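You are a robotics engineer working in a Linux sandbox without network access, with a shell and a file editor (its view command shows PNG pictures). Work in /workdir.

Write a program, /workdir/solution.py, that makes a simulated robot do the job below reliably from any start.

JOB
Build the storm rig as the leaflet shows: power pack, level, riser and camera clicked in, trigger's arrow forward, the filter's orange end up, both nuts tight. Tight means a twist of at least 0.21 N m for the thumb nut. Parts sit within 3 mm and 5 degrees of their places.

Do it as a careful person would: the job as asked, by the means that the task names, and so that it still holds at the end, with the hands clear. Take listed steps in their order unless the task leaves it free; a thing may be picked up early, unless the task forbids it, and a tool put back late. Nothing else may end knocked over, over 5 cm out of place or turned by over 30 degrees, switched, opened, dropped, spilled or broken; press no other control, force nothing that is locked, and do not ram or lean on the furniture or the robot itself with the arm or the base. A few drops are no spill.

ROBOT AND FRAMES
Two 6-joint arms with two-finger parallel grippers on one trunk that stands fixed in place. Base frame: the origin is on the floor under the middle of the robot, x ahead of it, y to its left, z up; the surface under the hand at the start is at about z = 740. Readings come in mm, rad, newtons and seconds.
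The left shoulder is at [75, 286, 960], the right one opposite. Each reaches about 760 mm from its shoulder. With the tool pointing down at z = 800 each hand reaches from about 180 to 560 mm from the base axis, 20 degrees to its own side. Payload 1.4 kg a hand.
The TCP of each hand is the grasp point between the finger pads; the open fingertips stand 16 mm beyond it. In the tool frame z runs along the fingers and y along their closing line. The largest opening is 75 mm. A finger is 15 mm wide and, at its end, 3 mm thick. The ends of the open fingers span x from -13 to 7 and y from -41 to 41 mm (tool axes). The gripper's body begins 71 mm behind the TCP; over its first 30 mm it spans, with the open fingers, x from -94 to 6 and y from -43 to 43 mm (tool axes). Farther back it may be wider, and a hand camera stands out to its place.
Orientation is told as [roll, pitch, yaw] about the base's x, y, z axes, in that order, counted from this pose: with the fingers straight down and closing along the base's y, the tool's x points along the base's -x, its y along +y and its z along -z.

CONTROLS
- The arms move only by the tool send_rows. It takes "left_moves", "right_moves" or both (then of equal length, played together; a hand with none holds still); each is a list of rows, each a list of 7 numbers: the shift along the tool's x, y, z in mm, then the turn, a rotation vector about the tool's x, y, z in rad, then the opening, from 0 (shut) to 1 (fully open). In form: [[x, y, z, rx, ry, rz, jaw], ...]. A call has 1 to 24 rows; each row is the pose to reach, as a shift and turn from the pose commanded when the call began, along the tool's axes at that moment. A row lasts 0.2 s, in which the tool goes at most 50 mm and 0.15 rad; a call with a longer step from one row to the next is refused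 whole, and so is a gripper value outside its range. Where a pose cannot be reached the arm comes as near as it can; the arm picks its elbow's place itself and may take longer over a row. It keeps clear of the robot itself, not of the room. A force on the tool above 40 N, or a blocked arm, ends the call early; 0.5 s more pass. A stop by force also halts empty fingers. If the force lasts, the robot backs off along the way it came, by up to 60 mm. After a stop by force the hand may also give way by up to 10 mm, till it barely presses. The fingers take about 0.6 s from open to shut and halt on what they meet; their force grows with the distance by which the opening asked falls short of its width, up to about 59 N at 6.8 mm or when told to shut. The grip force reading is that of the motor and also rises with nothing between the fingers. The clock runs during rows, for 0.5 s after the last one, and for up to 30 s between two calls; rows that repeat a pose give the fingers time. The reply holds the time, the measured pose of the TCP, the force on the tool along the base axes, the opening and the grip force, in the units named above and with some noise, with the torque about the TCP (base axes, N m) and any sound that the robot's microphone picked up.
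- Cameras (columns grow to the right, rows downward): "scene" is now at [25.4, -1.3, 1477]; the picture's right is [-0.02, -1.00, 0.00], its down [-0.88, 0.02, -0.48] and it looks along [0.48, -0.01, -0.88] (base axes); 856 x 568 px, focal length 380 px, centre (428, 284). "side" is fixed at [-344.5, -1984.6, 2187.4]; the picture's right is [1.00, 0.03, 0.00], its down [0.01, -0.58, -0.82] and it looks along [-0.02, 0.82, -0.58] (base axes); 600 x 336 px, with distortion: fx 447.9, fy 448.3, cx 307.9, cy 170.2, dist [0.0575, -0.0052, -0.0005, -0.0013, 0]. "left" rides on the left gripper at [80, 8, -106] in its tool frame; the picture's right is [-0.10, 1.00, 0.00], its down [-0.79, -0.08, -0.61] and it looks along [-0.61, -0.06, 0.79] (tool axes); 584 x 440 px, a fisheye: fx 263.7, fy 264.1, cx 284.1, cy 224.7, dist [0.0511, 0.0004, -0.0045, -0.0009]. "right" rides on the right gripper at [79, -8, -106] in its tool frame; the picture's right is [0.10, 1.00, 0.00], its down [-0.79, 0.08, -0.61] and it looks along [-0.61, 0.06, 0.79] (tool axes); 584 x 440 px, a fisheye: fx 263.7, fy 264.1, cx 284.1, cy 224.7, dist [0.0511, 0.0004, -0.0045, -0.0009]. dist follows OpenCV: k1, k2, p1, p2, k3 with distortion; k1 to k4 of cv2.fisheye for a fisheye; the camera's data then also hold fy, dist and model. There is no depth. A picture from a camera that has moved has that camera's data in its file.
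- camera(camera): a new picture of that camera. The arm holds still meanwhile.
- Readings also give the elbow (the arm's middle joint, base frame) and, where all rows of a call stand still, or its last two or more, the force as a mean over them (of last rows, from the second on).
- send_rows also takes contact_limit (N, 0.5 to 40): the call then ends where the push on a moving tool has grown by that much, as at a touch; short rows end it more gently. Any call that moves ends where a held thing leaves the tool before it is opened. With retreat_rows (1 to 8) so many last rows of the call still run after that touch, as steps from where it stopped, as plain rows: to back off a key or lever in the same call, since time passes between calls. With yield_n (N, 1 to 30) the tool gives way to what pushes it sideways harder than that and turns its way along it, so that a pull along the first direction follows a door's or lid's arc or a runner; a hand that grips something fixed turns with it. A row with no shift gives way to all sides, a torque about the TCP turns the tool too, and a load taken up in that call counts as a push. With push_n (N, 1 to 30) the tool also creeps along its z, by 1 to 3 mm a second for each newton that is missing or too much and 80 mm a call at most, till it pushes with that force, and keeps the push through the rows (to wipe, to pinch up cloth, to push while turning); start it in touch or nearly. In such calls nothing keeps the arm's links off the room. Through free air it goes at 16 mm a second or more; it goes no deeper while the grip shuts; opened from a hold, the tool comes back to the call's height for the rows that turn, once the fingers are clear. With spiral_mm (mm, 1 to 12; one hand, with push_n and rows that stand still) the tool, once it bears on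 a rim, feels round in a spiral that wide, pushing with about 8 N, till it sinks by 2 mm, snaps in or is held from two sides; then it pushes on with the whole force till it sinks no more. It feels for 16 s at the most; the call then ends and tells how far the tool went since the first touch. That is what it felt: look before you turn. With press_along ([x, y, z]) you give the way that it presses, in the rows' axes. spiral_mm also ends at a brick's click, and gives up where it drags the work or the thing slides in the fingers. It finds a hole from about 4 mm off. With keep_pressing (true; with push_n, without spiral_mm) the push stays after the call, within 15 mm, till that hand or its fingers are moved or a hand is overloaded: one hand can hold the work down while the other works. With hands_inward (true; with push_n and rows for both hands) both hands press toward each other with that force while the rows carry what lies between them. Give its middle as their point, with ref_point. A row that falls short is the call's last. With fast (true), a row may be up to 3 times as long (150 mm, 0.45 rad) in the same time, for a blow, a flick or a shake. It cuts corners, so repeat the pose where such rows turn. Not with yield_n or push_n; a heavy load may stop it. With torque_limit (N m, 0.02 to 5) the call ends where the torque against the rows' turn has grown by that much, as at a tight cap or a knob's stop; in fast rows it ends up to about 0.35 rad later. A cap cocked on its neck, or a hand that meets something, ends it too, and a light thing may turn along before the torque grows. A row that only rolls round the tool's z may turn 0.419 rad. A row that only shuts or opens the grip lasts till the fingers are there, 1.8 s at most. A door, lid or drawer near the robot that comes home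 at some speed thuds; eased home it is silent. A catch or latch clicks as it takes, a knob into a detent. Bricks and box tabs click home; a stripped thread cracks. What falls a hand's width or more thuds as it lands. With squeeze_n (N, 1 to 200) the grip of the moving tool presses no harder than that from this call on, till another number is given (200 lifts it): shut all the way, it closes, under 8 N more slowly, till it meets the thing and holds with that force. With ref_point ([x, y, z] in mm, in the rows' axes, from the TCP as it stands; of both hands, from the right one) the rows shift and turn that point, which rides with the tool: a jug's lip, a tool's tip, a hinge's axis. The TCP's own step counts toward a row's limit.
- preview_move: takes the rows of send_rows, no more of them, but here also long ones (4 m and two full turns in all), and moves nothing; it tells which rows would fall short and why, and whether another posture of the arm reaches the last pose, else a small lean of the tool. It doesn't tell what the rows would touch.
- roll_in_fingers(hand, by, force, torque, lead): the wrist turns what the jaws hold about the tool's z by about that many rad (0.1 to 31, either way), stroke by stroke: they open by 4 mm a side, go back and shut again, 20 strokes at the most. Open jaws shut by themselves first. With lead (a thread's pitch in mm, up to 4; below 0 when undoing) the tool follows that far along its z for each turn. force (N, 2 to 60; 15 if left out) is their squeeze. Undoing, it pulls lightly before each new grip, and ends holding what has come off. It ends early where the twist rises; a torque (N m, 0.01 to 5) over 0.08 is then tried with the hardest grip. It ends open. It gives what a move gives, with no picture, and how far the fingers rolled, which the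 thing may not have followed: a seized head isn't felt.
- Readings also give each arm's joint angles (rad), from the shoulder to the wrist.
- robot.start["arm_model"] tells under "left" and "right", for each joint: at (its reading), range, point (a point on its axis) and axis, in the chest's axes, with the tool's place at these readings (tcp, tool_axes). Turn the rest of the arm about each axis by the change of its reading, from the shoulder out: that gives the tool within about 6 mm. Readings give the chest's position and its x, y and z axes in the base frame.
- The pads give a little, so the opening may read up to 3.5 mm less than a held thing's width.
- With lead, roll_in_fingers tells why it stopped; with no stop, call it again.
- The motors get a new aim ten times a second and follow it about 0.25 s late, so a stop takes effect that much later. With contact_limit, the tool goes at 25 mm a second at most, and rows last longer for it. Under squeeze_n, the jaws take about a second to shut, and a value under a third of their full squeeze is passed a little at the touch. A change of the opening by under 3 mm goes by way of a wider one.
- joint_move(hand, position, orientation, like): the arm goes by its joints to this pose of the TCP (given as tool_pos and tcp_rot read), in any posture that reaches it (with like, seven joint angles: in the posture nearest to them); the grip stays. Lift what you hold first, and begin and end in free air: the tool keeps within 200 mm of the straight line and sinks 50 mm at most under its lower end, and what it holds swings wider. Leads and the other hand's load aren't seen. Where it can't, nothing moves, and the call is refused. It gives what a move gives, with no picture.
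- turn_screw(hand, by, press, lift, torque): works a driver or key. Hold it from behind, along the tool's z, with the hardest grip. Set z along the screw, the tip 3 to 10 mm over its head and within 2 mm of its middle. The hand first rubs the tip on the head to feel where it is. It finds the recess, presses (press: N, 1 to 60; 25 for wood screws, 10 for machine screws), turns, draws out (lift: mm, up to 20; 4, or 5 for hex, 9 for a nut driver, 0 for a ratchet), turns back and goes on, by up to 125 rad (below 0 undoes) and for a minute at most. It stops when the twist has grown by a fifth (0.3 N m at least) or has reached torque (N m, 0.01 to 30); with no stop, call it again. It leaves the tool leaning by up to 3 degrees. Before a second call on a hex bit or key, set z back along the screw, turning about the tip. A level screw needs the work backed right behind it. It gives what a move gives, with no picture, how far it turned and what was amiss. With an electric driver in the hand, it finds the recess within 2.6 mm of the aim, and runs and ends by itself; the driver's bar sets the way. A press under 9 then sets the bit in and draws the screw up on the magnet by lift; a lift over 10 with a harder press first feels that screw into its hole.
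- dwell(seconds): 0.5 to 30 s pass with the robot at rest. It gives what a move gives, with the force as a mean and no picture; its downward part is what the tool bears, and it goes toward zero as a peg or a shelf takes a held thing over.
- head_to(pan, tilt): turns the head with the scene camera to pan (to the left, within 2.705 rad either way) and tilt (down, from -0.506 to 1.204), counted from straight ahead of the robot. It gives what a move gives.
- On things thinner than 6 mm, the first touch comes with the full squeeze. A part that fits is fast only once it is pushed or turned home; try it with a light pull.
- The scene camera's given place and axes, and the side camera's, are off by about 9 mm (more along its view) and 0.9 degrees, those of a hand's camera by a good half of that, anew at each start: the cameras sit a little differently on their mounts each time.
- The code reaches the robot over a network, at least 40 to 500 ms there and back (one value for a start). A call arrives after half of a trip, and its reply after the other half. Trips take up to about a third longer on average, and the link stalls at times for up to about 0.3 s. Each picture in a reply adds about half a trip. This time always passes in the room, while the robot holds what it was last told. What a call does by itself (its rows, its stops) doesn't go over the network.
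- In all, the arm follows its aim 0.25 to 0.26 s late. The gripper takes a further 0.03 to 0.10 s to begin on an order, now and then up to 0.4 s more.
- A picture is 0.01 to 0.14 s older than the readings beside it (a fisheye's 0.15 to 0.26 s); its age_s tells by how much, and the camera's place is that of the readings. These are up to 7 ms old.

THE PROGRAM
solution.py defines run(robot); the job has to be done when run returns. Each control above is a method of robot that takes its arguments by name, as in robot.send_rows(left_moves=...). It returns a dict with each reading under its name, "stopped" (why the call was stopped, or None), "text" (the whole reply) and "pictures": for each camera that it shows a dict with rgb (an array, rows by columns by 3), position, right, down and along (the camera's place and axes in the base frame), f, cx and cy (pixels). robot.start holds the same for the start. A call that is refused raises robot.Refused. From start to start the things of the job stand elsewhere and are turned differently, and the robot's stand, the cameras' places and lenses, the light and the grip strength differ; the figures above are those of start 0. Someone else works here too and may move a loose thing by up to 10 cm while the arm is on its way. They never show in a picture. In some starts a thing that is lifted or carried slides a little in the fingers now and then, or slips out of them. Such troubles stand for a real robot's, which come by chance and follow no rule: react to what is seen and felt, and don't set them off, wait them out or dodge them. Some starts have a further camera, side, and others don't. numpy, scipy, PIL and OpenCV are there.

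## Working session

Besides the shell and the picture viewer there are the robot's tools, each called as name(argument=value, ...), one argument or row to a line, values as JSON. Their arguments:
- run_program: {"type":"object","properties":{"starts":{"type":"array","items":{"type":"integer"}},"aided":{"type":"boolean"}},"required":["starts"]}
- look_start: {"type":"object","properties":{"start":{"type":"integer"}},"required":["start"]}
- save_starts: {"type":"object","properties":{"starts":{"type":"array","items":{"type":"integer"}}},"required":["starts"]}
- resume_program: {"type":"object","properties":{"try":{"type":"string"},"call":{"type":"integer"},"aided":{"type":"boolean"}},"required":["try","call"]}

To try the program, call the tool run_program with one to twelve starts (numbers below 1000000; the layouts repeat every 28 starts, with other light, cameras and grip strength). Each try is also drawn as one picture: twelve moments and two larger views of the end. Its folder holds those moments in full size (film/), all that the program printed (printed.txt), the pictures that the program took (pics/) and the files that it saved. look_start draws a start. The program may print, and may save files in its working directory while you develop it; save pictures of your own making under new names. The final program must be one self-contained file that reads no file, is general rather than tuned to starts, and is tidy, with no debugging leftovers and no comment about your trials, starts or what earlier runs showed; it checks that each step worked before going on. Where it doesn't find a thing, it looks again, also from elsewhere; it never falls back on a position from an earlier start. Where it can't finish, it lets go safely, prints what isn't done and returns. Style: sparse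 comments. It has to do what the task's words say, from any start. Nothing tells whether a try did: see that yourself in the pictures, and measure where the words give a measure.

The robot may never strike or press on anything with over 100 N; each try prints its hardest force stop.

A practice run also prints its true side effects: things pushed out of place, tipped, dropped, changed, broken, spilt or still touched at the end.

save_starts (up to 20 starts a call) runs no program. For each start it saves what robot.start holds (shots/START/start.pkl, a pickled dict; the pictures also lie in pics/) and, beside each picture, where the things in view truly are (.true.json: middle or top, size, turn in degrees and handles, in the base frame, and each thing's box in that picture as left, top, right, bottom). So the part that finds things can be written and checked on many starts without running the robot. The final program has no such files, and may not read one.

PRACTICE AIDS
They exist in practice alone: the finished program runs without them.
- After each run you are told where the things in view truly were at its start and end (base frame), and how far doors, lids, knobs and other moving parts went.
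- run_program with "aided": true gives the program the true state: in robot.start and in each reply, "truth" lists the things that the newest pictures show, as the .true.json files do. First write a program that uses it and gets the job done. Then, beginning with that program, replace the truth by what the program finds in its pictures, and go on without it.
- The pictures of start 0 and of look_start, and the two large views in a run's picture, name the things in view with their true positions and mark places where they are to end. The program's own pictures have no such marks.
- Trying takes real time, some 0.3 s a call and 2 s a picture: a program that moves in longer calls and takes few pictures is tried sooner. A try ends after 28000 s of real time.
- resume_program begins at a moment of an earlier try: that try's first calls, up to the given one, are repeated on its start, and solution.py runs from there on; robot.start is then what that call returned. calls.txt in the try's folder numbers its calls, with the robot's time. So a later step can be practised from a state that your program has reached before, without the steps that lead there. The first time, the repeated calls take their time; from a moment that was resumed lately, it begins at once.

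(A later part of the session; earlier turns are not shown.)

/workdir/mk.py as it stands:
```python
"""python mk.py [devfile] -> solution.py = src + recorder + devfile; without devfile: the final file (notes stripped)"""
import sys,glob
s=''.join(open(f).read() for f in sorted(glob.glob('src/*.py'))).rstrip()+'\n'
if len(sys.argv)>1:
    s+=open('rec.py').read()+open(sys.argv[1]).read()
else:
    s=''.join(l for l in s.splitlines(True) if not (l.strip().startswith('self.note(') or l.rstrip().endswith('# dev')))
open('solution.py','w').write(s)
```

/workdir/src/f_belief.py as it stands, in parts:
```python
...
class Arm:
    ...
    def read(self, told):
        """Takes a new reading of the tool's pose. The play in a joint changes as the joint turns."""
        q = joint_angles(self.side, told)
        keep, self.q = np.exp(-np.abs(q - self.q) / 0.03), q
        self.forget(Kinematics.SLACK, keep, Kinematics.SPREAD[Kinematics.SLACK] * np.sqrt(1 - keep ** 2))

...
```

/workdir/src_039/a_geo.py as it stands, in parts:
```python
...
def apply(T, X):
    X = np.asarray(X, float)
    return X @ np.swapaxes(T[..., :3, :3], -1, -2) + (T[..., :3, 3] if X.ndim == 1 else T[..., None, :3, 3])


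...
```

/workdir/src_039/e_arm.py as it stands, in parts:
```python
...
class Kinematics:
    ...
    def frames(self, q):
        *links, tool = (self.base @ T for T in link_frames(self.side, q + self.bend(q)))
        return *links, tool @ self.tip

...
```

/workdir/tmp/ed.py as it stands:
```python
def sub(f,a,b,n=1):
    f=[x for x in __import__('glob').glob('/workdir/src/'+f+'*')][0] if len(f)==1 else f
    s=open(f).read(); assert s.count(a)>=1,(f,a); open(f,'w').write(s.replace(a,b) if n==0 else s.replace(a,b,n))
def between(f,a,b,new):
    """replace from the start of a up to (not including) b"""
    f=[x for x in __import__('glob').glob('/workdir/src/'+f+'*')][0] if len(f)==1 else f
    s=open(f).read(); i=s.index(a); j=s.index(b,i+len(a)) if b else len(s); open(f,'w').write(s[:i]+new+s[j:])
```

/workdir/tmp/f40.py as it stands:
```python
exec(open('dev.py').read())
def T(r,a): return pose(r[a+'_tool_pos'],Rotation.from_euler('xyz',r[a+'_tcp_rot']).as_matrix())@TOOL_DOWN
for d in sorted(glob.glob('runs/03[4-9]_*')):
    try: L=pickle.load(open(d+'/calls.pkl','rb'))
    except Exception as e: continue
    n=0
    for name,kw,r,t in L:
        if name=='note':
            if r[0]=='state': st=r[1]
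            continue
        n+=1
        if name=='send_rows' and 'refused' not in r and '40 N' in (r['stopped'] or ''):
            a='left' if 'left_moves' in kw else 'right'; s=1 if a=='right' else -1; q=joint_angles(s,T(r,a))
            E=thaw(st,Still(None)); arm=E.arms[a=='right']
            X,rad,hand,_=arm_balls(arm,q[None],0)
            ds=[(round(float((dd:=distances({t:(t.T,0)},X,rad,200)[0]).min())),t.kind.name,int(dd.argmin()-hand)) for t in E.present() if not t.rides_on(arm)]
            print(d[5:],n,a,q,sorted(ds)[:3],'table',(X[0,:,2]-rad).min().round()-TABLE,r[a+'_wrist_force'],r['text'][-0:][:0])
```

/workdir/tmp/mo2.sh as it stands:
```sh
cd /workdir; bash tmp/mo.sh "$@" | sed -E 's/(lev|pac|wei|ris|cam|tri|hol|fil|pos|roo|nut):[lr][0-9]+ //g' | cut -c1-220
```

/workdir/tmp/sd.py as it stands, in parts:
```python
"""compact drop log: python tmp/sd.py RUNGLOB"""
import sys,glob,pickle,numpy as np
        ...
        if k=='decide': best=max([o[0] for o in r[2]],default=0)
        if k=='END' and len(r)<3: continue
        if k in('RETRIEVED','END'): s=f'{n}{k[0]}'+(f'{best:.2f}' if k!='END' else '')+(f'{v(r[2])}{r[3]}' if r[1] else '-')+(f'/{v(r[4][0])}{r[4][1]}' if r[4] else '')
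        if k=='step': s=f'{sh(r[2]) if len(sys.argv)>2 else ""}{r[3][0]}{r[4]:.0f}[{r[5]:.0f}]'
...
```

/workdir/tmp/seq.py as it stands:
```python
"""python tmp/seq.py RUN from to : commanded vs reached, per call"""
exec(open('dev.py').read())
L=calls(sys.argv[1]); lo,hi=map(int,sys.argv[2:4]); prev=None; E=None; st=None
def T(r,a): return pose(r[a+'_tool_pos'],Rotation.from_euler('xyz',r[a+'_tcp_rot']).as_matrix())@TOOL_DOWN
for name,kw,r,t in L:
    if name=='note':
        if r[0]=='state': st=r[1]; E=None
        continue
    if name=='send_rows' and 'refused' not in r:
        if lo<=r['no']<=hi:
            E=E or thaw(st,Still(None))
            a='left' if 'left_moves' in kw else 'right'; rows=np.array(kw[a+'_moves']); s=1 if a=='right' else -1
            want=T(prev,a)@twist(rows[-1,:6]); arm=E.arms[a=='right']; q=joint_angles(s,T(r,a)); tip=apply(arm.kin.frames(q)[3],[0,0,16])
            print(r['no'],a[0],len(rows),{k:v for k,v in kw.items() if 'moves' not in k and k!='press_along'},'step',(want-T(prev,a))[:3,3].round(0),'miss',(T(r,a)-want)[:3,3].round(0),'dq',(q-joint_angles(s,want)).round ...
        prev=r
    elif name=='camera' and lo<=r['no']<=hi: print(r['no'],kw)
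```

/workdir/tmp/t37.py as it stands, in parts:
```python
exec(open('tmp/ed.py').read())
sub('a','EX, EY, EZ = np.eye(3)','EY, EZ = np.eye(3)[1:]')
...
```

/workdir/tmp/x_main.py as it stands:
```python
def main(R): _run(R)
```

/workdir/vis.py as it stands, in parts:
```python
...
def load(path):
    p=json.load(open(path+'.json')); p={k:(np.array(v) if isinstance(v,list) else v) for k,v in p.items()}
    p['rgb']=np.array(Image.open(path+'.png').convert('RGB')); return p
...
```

```bash
cd /workdir && python - <<'EOF'
import re
s=open('tmp/sd.py').read()
s=s.replace("if k in('RETRIEVED','END'):","if k=='END' and len(r)<3: continue\n        if k in('RETRIEVED','END'):",1)
open('tmp/sd.py','w').write(s)
EOF
python tmp/sd.py '040_*' 1 2>&1 | cut -c1-420; python tmp/sd.py '039_*' 1 | sed -E 's/[0-9]+witness\([^)]*\)//g' | cut -c1-700
```

```text
== 040_start1010 aside-nut aside-level aside-nutX weighl20[2] aside-nut drag-weigh weighl38[3]
== 040_start1011 aside-roofX 27!rain roof cannot be shifted. aside-nut weighl0[2] drag-weigh 150!round weight does not stand as expected. drag-weigh 165!left arm cannot reach there. drag-weigh 174!left hand met something on its way. 182!there is no way to bring a round weight to its p drag-weigh 197!left arm cannot reach there. drag-weigh 261!there is no way to bring a round weight to its p CRASH ('too many setbacks'
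== 040_start1014 aside-nut weighl38[2] drag-weigh weighl44[3]
== 040_start1022 aside-nut weighl38[3] drag-weigh weighl38[3]
== 040_start1034 aside-nut weighr0[1] drag-weigh weighl44[3]
== 040_start1039 aside-roof aside-nut weighl0[1] drag-weigh weighl44[3] 146!round weight does not stand as expected. weighl38[5]
== 040_start1050 aside-nut weighl44[3] drag-weigh weighl12[5]
== 040_start1062 aside-nut weighl0[1] drag-weigh weighl44[3]
== 040_start1067 aside-roof aside-nut weighl0[1] 94!left arm was stopped on its way. weighr30[2] 100!round weight does not stand as expected. weighr20[3] drag-weigh 171!round weight does not stand as expected. drag-weigh weighl44[4]
== 040_start1078 49!ground plate slipped out of fingers. weighl44[3] drag-weigh weighl38[2]
== 040_start1095 aside-roof aside-nut weighl0[1] drag-weigh 125!round weight does not stand as expected. drag-weigh weighl30[5]
== 040_start171 aside-roof aside-nut weighl0[1] 107!round weight slipped out of fingers. weighl10[5] drag-weigh 162!round weight does not stand as expected. drag-weigh 173!round weight does not stand as expected. 174!left arm was stopped on its way. drag-weigh 216!there is no way to bring a round weight to its p drag-weigh 246!left arm was stopped on its way. drag-weigh weighl44[10]
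== 039_start168 aside-nut levelr0[1] aside-camer packr30[9] >0 packr0[0] weighl38[3] weighl44[5] riserr20[8] >0 riserr10[1] camerr0[0] 289!silver camera does not stand as expected. camerr12[2] triggr12[1] >0 triggr20[0] holder0[2] darkr10[2] gradr20[1] postl30[1] postl20[0] roofl20[0]  nutl0[2] >0 nutr0[2] nutl0[1] 845!The storm rig is built.
== 039_start171 aside-roof aside-nut 79!left arm fell short of its way. aside-nut 86!left arm fell short of its way. aside-nut levelr0[1] packr20[9] >0 packr10[0] weighl0[1] drag-weigh 233!left arm fell short of its way. drag-weigh 240!left arm was stopped on its way. drag-weigh 250!left hand met something on its way. drag-weigh 266!left hand met something on its way. drag-weigh 288!left arm fell short of its way. 292!there is no way to bring a round weight to its p 295!Stopped: too many setbacks. 295!Not done: round weight, camera riser, silver cam
== 039_start172 aside-nut levelr0[1] packr30[1] weighl30[2] weighl38[2] riserr12[3] camerr0[1] triggr10[1] holder10[1] darkr10[2] gradr20[1] postl30[1] postl20[0] roofl20[1]  nutl0[5] >0 nutr0[2] 483!right arm fell short of its way. nutr0[5] 499!right arm fell short of its way. nutl0[5] >0 nutr0[1] nutr30[9] >0 nutl0[2] 836!The storm rig is built.
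== 039_start173 aside-nut levelr0[1] packr0[0] weighr38[2] weighl30[2] >0 weighr0[1] riserr0[1] camerr0[0] triggr0[4] 241!right hand met something on its way. triggr10[2] >0 triggr10[0] holder0[1] darkr10[2] gradr20[1] postr44[2] 405!right arm fell short of its way.  428!right arm fell short of its way. postr44[2] postl30[1] roofr20[0]  nutr0[1] nutr30[7] >0 nutr0[1] 814!The storm rig is built.
== 039_start174 aside-nut levelr0[1] packr44[2] 114slid(-1,0,0,0,0,0) weighl38[2] drag-weigh weighl44[3] riserr10[1] camerr0[1] >0 camerr10[1] triggr12[1] holder20[2] >0 holder20[2] darkr20[2] gradr20[1] postl20[0] postl30[0] roofl20[1]  nutr0[1] >0 nutl0[1] 806!The storm rig is built.
== 039_start175 aside-nutX levelr0[1] aside-nut packr44[2] >0 packr10[0] weighl0[1] weighr44[3] riserr0[1] camerr12[2] triggr30[1] holder0[1] darkr20[2] gradr30[2] postl60[7] 366!left arm fell short of its way. 369slid(1,0,0,0,-0,0)  postl38[1] roofl38[1]  nutr0[1] nutr30[8] >0 nutr0[2] 847!The storm rig is built.
== 039_start176 aside-nut levelr12[1] packr40[13] >0 packr20[1] weighl0[1] weighr20[2] riserr10[1] >0 riserr10[1] camerr0[1] >0 camerr0[1] triggr10[0] holder0[3] darkr10[2] gradr10[1] postl30[1] postl10[0] roofl20[0]  nutl0[1] >0 nutr0[1] nutl0[3] 793!The storm rig is built.
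== 039_start179 aside-nut levelr50[4] >0 101slid(-1,0,0,0,0,0) levelr0[1] packr30[1] weighl0[1] weighl38[2] riserr12[2] camerr0[0] triggr20[2] holder0[2] 295!filter holder slipped out of fingers. holder14[10] 312!filter holder does not stand as expected. holder22[11] 332PASSl darkr10[2] gradr20[1] postl30[1] postl20[0] roofl20[0]  nutr0[1] nutl0[1] 805!The storm rig is built.
== 039_start180 aside-nut 114!no bubble level is in sight. levelr0[1] packr38[10] >0 packr0[1] weighl30[2] riserr0[1] camerr0[1] triggr44[2] >0 triggr10[0] holder10[1] darkr10[2] gradr20[1] postl30[1] postl20[0]  roofl20[0]  nutr0[1] nutr0[2] 791!The storm rig is built.
== 039_start181 aside-roof aside-nut levelr0[1] packr29[11] >0 packl20[1] weighl0[1] weighr38[2] riserr0[1] camerr10[1] triggr10[0] holder10[1] darkr10[2] gradr20[1] postl30[0] postl20[0]  roofl20[0]  nutr0[1] nutr0[4] >0 nutl0[1] 753!The storm rig is built.
== 039_start182 aside-nut levelr0[1] packr38[2] >0 packr0[0] weighl44[3] 149!round weight slipped out of fingers. drag-weigh weighl38[4] drag-weigh weighl44[4] riserr0[1] camerr10[1] triggr0[0] >0 triggr20[0] holder10[1] >0 holder10[1] darkr10[2] gradr20[1] postl30[1] postl30[0] roofl30[0]  nutr0[1] nutl0[1] 834!The storm rig is built.
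== 039_start183 aside-nut aside-level levelr0[1] packl50[2] >0 packr0[0] weighl20[2] 173!round weight slipped out of fingers. weighr38[2] weighl11[3] >0 weighr0[1] riserr10[1] camerr12[1] triggr10[0] holder20[2] >0 holder10[1] darkr10[1] gradr10[1] postl38[1] postl30[0] roofl30[0]  nutr0[2] nutl0[1] >0 nutr0[1] 916!The storm rig is built.
```

```bash
cd /workdir && python show.py 040_start1067 1 86 104 | cut -c1-230; python tmp/seq.py 040_start1067 90 96 | cut -c1-250; sed -i "s/runs\/03\[4-9\]_\*/runs\/040_*/" tmp/f40.py; python tmp/f40.py | cut -c1-200
```

```text
== 040_start1067
88 look roof0.90/42 stan0.54/18 ?post0.33/34
88 held nut0.55/1
90 l 6 {'contact_limit': 5} [618.4 322.6 770.2] F [1. 0. -0.] w 28.4 stopped in row 5 (left hand): touch
93 look roof0.80/22 stan0.58/10 nut0.80/4 post0.70/4
93 step 2 round weight left 0.0 1.3 False
94 l 16  [610.1 184.4 1062.4] F [-3. 0. -2.] w 68.4 stopped in row 14 (left hand): the force on the tool passed its limit at 40 N (the readings are from after the stop)
94 trace 
94 PRINT Setback: the left arm was stopped on its way.
97 survey plat0.94/1 roof0.99/9 leaf0.89/7 rise0.84/1 nut0.93/4 nut0.85/0 leve0.89/1 trig0.86/2 came0.85/1 pack0.87/3 weig0.96/0 weig0.97/1 hold0.94/0
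97 step 2 round weight right 30.0 2.1 False
100 look plat0.79/2 roof0.94/1 stan0.85/5 !weig0.00/0 pack0.73/7 weig0.94/5 post0.93/2 FOUND weig 61mm 17deg
100 trace 
100 PRINT Setback: the round weight does not stand as expected.
103 survey plat0.94/1 roof0.99/9 leaf0.89/8 rise0.84/1 nut0.93/2 nut0.85/0 leve0.88/1 trig0.87/2 came0.85/1 pack0.87/3 weig0.97/2 weig0.97/1 hold0.94/0
103 step 2 round weight right 20.0 3.3 False
90 l 6 {'contact_limit': 5} step [  1.  -0. -10.] miss [ 1. -0.  3.] dq [-0.   -0.01  0.01 -0.   -0.    0.  ] q [-0.13  1.18  0.86  0.96  1.52  1.85] tip [617. 325. 744.] F [1.0, 0.0, -0.2] , as far along as the tool got
91 l 1 {} step [0. 0. 0.] miss [0. 0. 0.] dq [ 0. -0. -0.  0.  0.  0.] q [-0.13  1.18  0.86  0.96  1.52  1.85] tip [617. 325. 744.] F [-1.5, 0.1, 0.1] 
92 l 7 {} step [-1.  1. 55.] miss [-0.  0. -1.] dq [-0.   -0.    0.01 -0.   -0.    0.  ] q [-0.13  1.12  0.76  1.12  1.52  1.85] tip [616. 325. 798.] F [-1.5, 0.2, -0.9] 
93 {'camera': 'left'}
94 l 16 {} step [ -57. -197.  276.] miss [ 50.  58. -38.] dq [-0.15  0.11 -0.01 -0.03 -0.06  0.38] q [0.07 0.81 0.53 1.2  1.36 1.33] tip [ 617.  185. 1023.] F [-3.3, 0.0, -2.2] d pose is now the measured one
95 l 13 {} step [-253.  368.  -19.] miss [-4. -1.  0.] dq [-0.01 -0.01  0.01  0.01  0.   -0.  ] q [-0.81  0.3   1.24  1.27  1.48  0.59] tip [ 355.  530. 1016.] F [2.7, 2.6, 1.5] 
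96 l 12 {} step [-276.  -17.  -37.] miss [2. 2. 1.] dq [ 0.01  0.   -0.   -0.01 -0.    0.01] q [-1.49 -0.1   1.8   1.29  1.57  0.01] tip [ 96. 501. 987.] F [0.8, -0.3, 1.2] 
040_start1011 165 left [ 0.46  1.48  0.61  0.2   2.11 -1.82] [(-2, 'round weight', -63), (22, 'roof post', 8), (67, 'leaflet', 0)] table 3.0 [-9.3, 4.5, -0.7] 
040_start1011 175 left [ 0.45  1.44  0.62  0.37  2.07 -1.99] [(-2, 'round weight', -63), (20, 'roof post', 8), (56, 'post stand', -20)] table 10.0 [1.8, -1.0, -2.7] 
040_start1067 95 left [0.07 0.81 0.53 1.2  1.36 1.33] [(93, 'roof post', -104), (99, 'roof post', -106), (200, 'bubble level', -106)] table 282.0 [-3.3, 0.0, -2.2] 
040_start1078 48 right [0.7  0.85 1.41 0.83 1.71 0.76] [(16, 'ground plate', -104), (137, 'roof post', 0), (137, 'thumb nut', -12)] table 25.0 [2.5, 6.5, -1.3] 
040_start171 175 left [ 0.44  1.36  0.62  0.47  2.03 -1.93] [(30, 'round weight', -63), (35, 'roof post', 2), (70, 'leaflet', 0)] table 46.0 [6.5, -3.6, -0.4] 
040_start171 176 left [ 0.39  1.03  0.57  0.67  2.11 -1.85] [(79, 'roof post', -20), (117, 'roof post', -14), (123, 'leaflet', -18)] table 242.0 [2.6, -1.1, 1.0] 
040_start171 247 left [ 0.38  1.02  0.57  0.79  1.82 -0.14] [(19, 'roof post', -1), (46, 'roof post', -1), (125, 'leaflet', -20)] table 177.0 [6.1, -3.1, -0.4] 
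```

```bash
cd /workdir && sed -n '/^def route/,$p' src/g_plan.py
```

```text
def route(arm, goal, opening, layout, load, floor, risk, rng):
    """Joint readings that lead the arm to `goal`, closely spaced, and the room at each; None if there is no way."""
    ends = np.array([arm.q, goal])
    tips = arm.kin.frames(ends)[3]

    def rooms(q):
        things, table, own = clearance(arm, q, opening, layout, load)
        return np.stack([things, table + TABLE - floor, own + CRUISE], 1)
    at_ends = rooms(ends)

    def fits(q):
        away = norm(arm.kin.frames(q)[3][:, None, :3, 3] - tips[:, :3, 3])
        needed = np.minimum(CRUISE, (at_ends - 1.5 + np.maximum(away - 10, 0)[..., None] * (0.25, 0.5, 0.25)).min(1))
        return (rooms(q) >= needed).all(1)

    for count in (70, 120, 250) if len(load) else (0, 30, 100, 250)[:2 if floor > TABLE else 4]:
        nodes = waypoints(arm, ends, count, rng)
        nodes = np.vstack([ends, nodes[fits(nodes)] if len(nodes) else nodes])
        scaled = nodes * (1, 1, 0.8, 0.5, 0.5, 0.4) + 1e-9 * rng.normal(size=nodes.shape)
        lengths, edges = norm(scaled[:, None] - scaled) + 0.05, np.triu_indices(len(nodes), 1)
        if len(load):
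            X = apply(arm.kin.frames((nodes[:, None] + nodes) / 2)[3], load.mean(0))
            risks = risk(X)
            halves = norm(X - np.diagonal(X).T) * (risks + np.diagonal(risks)) / 600
            lengths += halves + halves.T
        passed, lengths = set(), np.triu(lengths, 1)
        for _ in range(40 + count):
            before = dijkstra(lengths, False, 1, True)[1]
            if before[0] < 0:
                break
            chain = [0]
            while chain[-1] != 1:
                chain.append(before[chain[-1]])
            for a, b in {tuple(sorted(edge)) for edge in itertools.pairwise(chain)} - passed:
                blocked = np.flatnonzero(~fits(q := joint_line(arm, nodes[a], nodes[b])))
                if len(blocked):
                    spot = scaled[a] + (scaled[b] - scaled[a]) * blocked[len(blocked) // 2] / (len(q) - 1)
                    near = segment_distance(spot, scaled[edges[0]], scaled[edges[1]])[:, 0]
                    lengths[edges] *= 1 + np.clip(1 - near / 0.3, 0, 1)
                    lengths[a, b] = np.inf
                    break
                passed.add((a, b))
            else:
                path = np.vstack([joint_line(arm, nodes[a], nodes[b], 4.0)[1:] for a, b in itertools.pairwise(chain)])
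                return path, (rooms(path)[:, :2] + (0, floor - TABLE)).min(1)
    return None


def steps_of(kind):
    return [step for step, (what, _, _) in enumerate(STEPS) if what is kind]


def place_on_plate(step):
    _, under, at = STEPS[step]
    return pose(at) if under is None else place_on_plate(under) @ pose(at)


def lane(arm, T):
    """A layout that keeps the table free between an arm and a part."""
    x, y = (60, -300 * arm.side) - T[:2, 3]
    return {Ghost(Shape([box(GREY, (-80, 300), 220, (0, 1))], 50), -1): (standing(*T[:2, 3], np.arctan2(y, x)), 0)}


def rig_before(step, plate):
    """The layout of the parts that sit on the plate when a step comes."""
    return {Ghost(STEPS[s][0].shape, s): (plate @ place_on_plate(s), 1.0) for s in range(step)}


def slide(A, B, steps):
    """Poses on the table that lead from A to B."""
    s = np.linspace(0, 1, steps)
    x, y, z = (A[:3, 3] + np.outer(s, B[:3, 3] - A[:3, 3])).T
    return standing(x, y, yaw_of(A) + s * wrap(yaw_of(B) - yaw_of(A)), z)


def plate_way(arms, plate, path, layout):
    def along(T):
        return {t: (T @ inv(plate.T) @ P if t.rides_on(plate) else P, doubt)
                for t, (P, doubt) in layout.items() if t is not plate}
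    found = [Way(max(grip_costs(arm, grip, PLATE, T, along(T), np.array([0 * EZ, 8 * EZ]))[0] for T in path), arm, grip)
             for arm in arms for grip in usable_grips(PLATE)
             if joint_room(arm.kin.joints(path @ grip.T)).min() > 0.1]
    return min((way for way in found if np.isfinite(way.cost)), key=lambda way: way.cost, default=None)


def wrist_play(arm, seats):
    """Over how many rad the hand can turn a nut at each of these seats, if it can bring one there."""
    tools = pose(seat_offsets(NUT)[[0, -1]])[:, None] @ NUT.twins @ usable_grips(NUT)[0].T
    free = (joint_room(arm.kin.joints(seats[:, None, None] @ tools)) > 0.08).sum(-1)
    return free[:, 0] * (free[:, 1] > 1) * NUT.period


def pairing_cost(picks, seats):
    """The least total cost of taking like parts to their seats. Each entry holds the costs (..., keys)."""
    return np.min([sum((a + b).min(-1) for a, b in zip(order, seats)) for order in itertools.permutations(picks)], 0)


def reach_bound(arms, poses, layout):
    """For each pose of the plate: what reach alone adds to the cost of the later steps."""
    cost = 0
    for kind in (HOLDER, TRIGGER, *FILTERS, POST, ROOF):
        keys = [(arm, grip) for arm in arms for grip in usable_grips(kind) if grip.fine]
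        seats = [reach_costs(kind, keys, poses @ place_on_plate(step), seat_offsets(kind)) for step in steps_of(kind)]
        picks = [np.minimum(reach_costs(kind, keys, part.T[None], lift_offsets(kind)), 50 if part.parent else 2.5)
                 for part in layout if part.kind is kind]
        cost = cost + pairing_cost(picks, seats)
    return cost


def racked_cost(arms, T, layout):
    """The cost of the parts that go from their stands to the plate at T, since they cannot be set down on the way."""
    cost, fixed = 0, {thing: place for thing, place in layout.items() if thing.parent or not thing.kind.grips}
    for kind in (*FILTERS, POST):
        keys = [(arm, grip) for arm in arms for grip in usable_grips(kind)]
        picks = [ways(pick_costs, arms, kind, part.T, without(fixed, part)) for part in layout if part.kind is kind]
        seats = [ways(seat_costs, arms, kind, T @ place_on_plate(step), rig_before(step, T)) for step in steps_of(kind)]
        picks, seats = ([np.array([found.get(key, 25) for key in keys]) for found in side] for side in (picks, seats))
        cost += pairing_cost(picks, seats)
    return cost


def plate_plan(arms, plate, layout, table, shiftable):
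    """Where the plate should lie for the hands to reach every seat, and which parts lie in its way."""
    here, yaws = plate.T, np.radians([-135, -120, -105, -90, -75, -60, -45])
    x, y, yaw = grid(np.arange(max(table[0][0] + 95, 300), 470, 20), np.arange(-420, 161, 20), [*yaws, yaw_of(here)]).T
    poses = np.vstack([here[None], standing(x, y, yaw)])
    play = np.min([np.max([wrist_play(arm, poses @ place_on_plate(step)) for arm in arms], 0)
                   for step in steps_of(NUT)], 0)
    poses, play = poses[play > 1.9], play[play > 1.9]
    paths = np.array([slide(here, T, 9) for T in poses])
    moved = norm((poses - here).reshape(-1, 16)) > 0
    cost = (moved + norm(poses[:, :3, 3] - here[:3, 3]) / 250 + np.abs(wrap(yaw_of(poses) - yaw_of(here)))
            + np.minimum(4, 3 * wrap(yaw_of(poses) + PI / 2) ** 2) + 2 * np.clip(3.4 - play, 0, None))
    corners = apply(poses, grid([-125, 125], [-85, 85], [0]))[..., :2]
    inside = np.minimum(corners - np.maximum(table[0], (195, -1000)), table[1] - corners).min((1, 2))
    cost[moved & (inside < 0)] = np.inf
    in_way = {}
    for thing, (T, doubt) in without(layout, plate).items():
        local = apply(inv(paths[:, 1:]), apply(T, footprint(thing.shape)))
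        in_way[thing] = moved & ((np.abs(local[..., :2]) - (125, 85)).max(-1).min((1, 2)) < 10 + doubt)
        cost[in_way[thing]] += 1.3 + (thing.shape.reach / 60) ** 2 if thing in shiftable else np.inf
    index = np.flatnonzero(np.isfinite(cost))
    cost[index] += reach_bound(arms, poses[index], layout)
    found = []
    for i in sorted(index, key=cost.__getitem__)[:150]:
        blockers = [thing for thing in in_way if in_way[thing][i]]
        if not moved[i] or plate_way(arms, plate, paths[i], without(layout, *blockers)):
            found.append((cost[i] + 0.7 * racked_cost(arms, poses[i], layout), poses[i], blockers))
        if len(found) >= 30 or len(found) >= 8 and min(f[0] for f in found) < cost[i] + 12:
            break
    return min(found, key=lambda f: f[0], default=(0, here, []))[1:]
```

```bash
cd /workdir && cat > tmp/e1.py <<'EOF'
exec(open('tmp/ed.py').read())
sub('g','''        if len(load):
            X = apply(arm.kin.frames((nodes[:, None] + nodes) / 2)[3], load.mean(0))
''','''        # A nearly straight arm reckons forces that aren't there, and stops.
        stretch = 3 * np.maximum(0.72 - nodes[:, 2], 0)
        lengths += stretch[:, None] + stretch
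        if len(load):
            X = apply(arm.kin.frames((nodes[:, None] + nodes) / 2)[3], load.mean(0))
''')
EOF
python tmp/e1.py; python mk.py tmp/x_main.py; bash tmp/mo2.sh 16 20; rm -rf src_041; cp -r src src_041
```

```text
16  (359,-117,-90)->(320,-60,-75) ~nut tri:r10> <4.2> <4.2> | 260c 2292r 117p 29s
20  (405,0,-90)->(405,0,-90) ~nut ~nut pac:r30> tri:r38> <4.2> <4.2> | 273c 2425r 122p 32s
```

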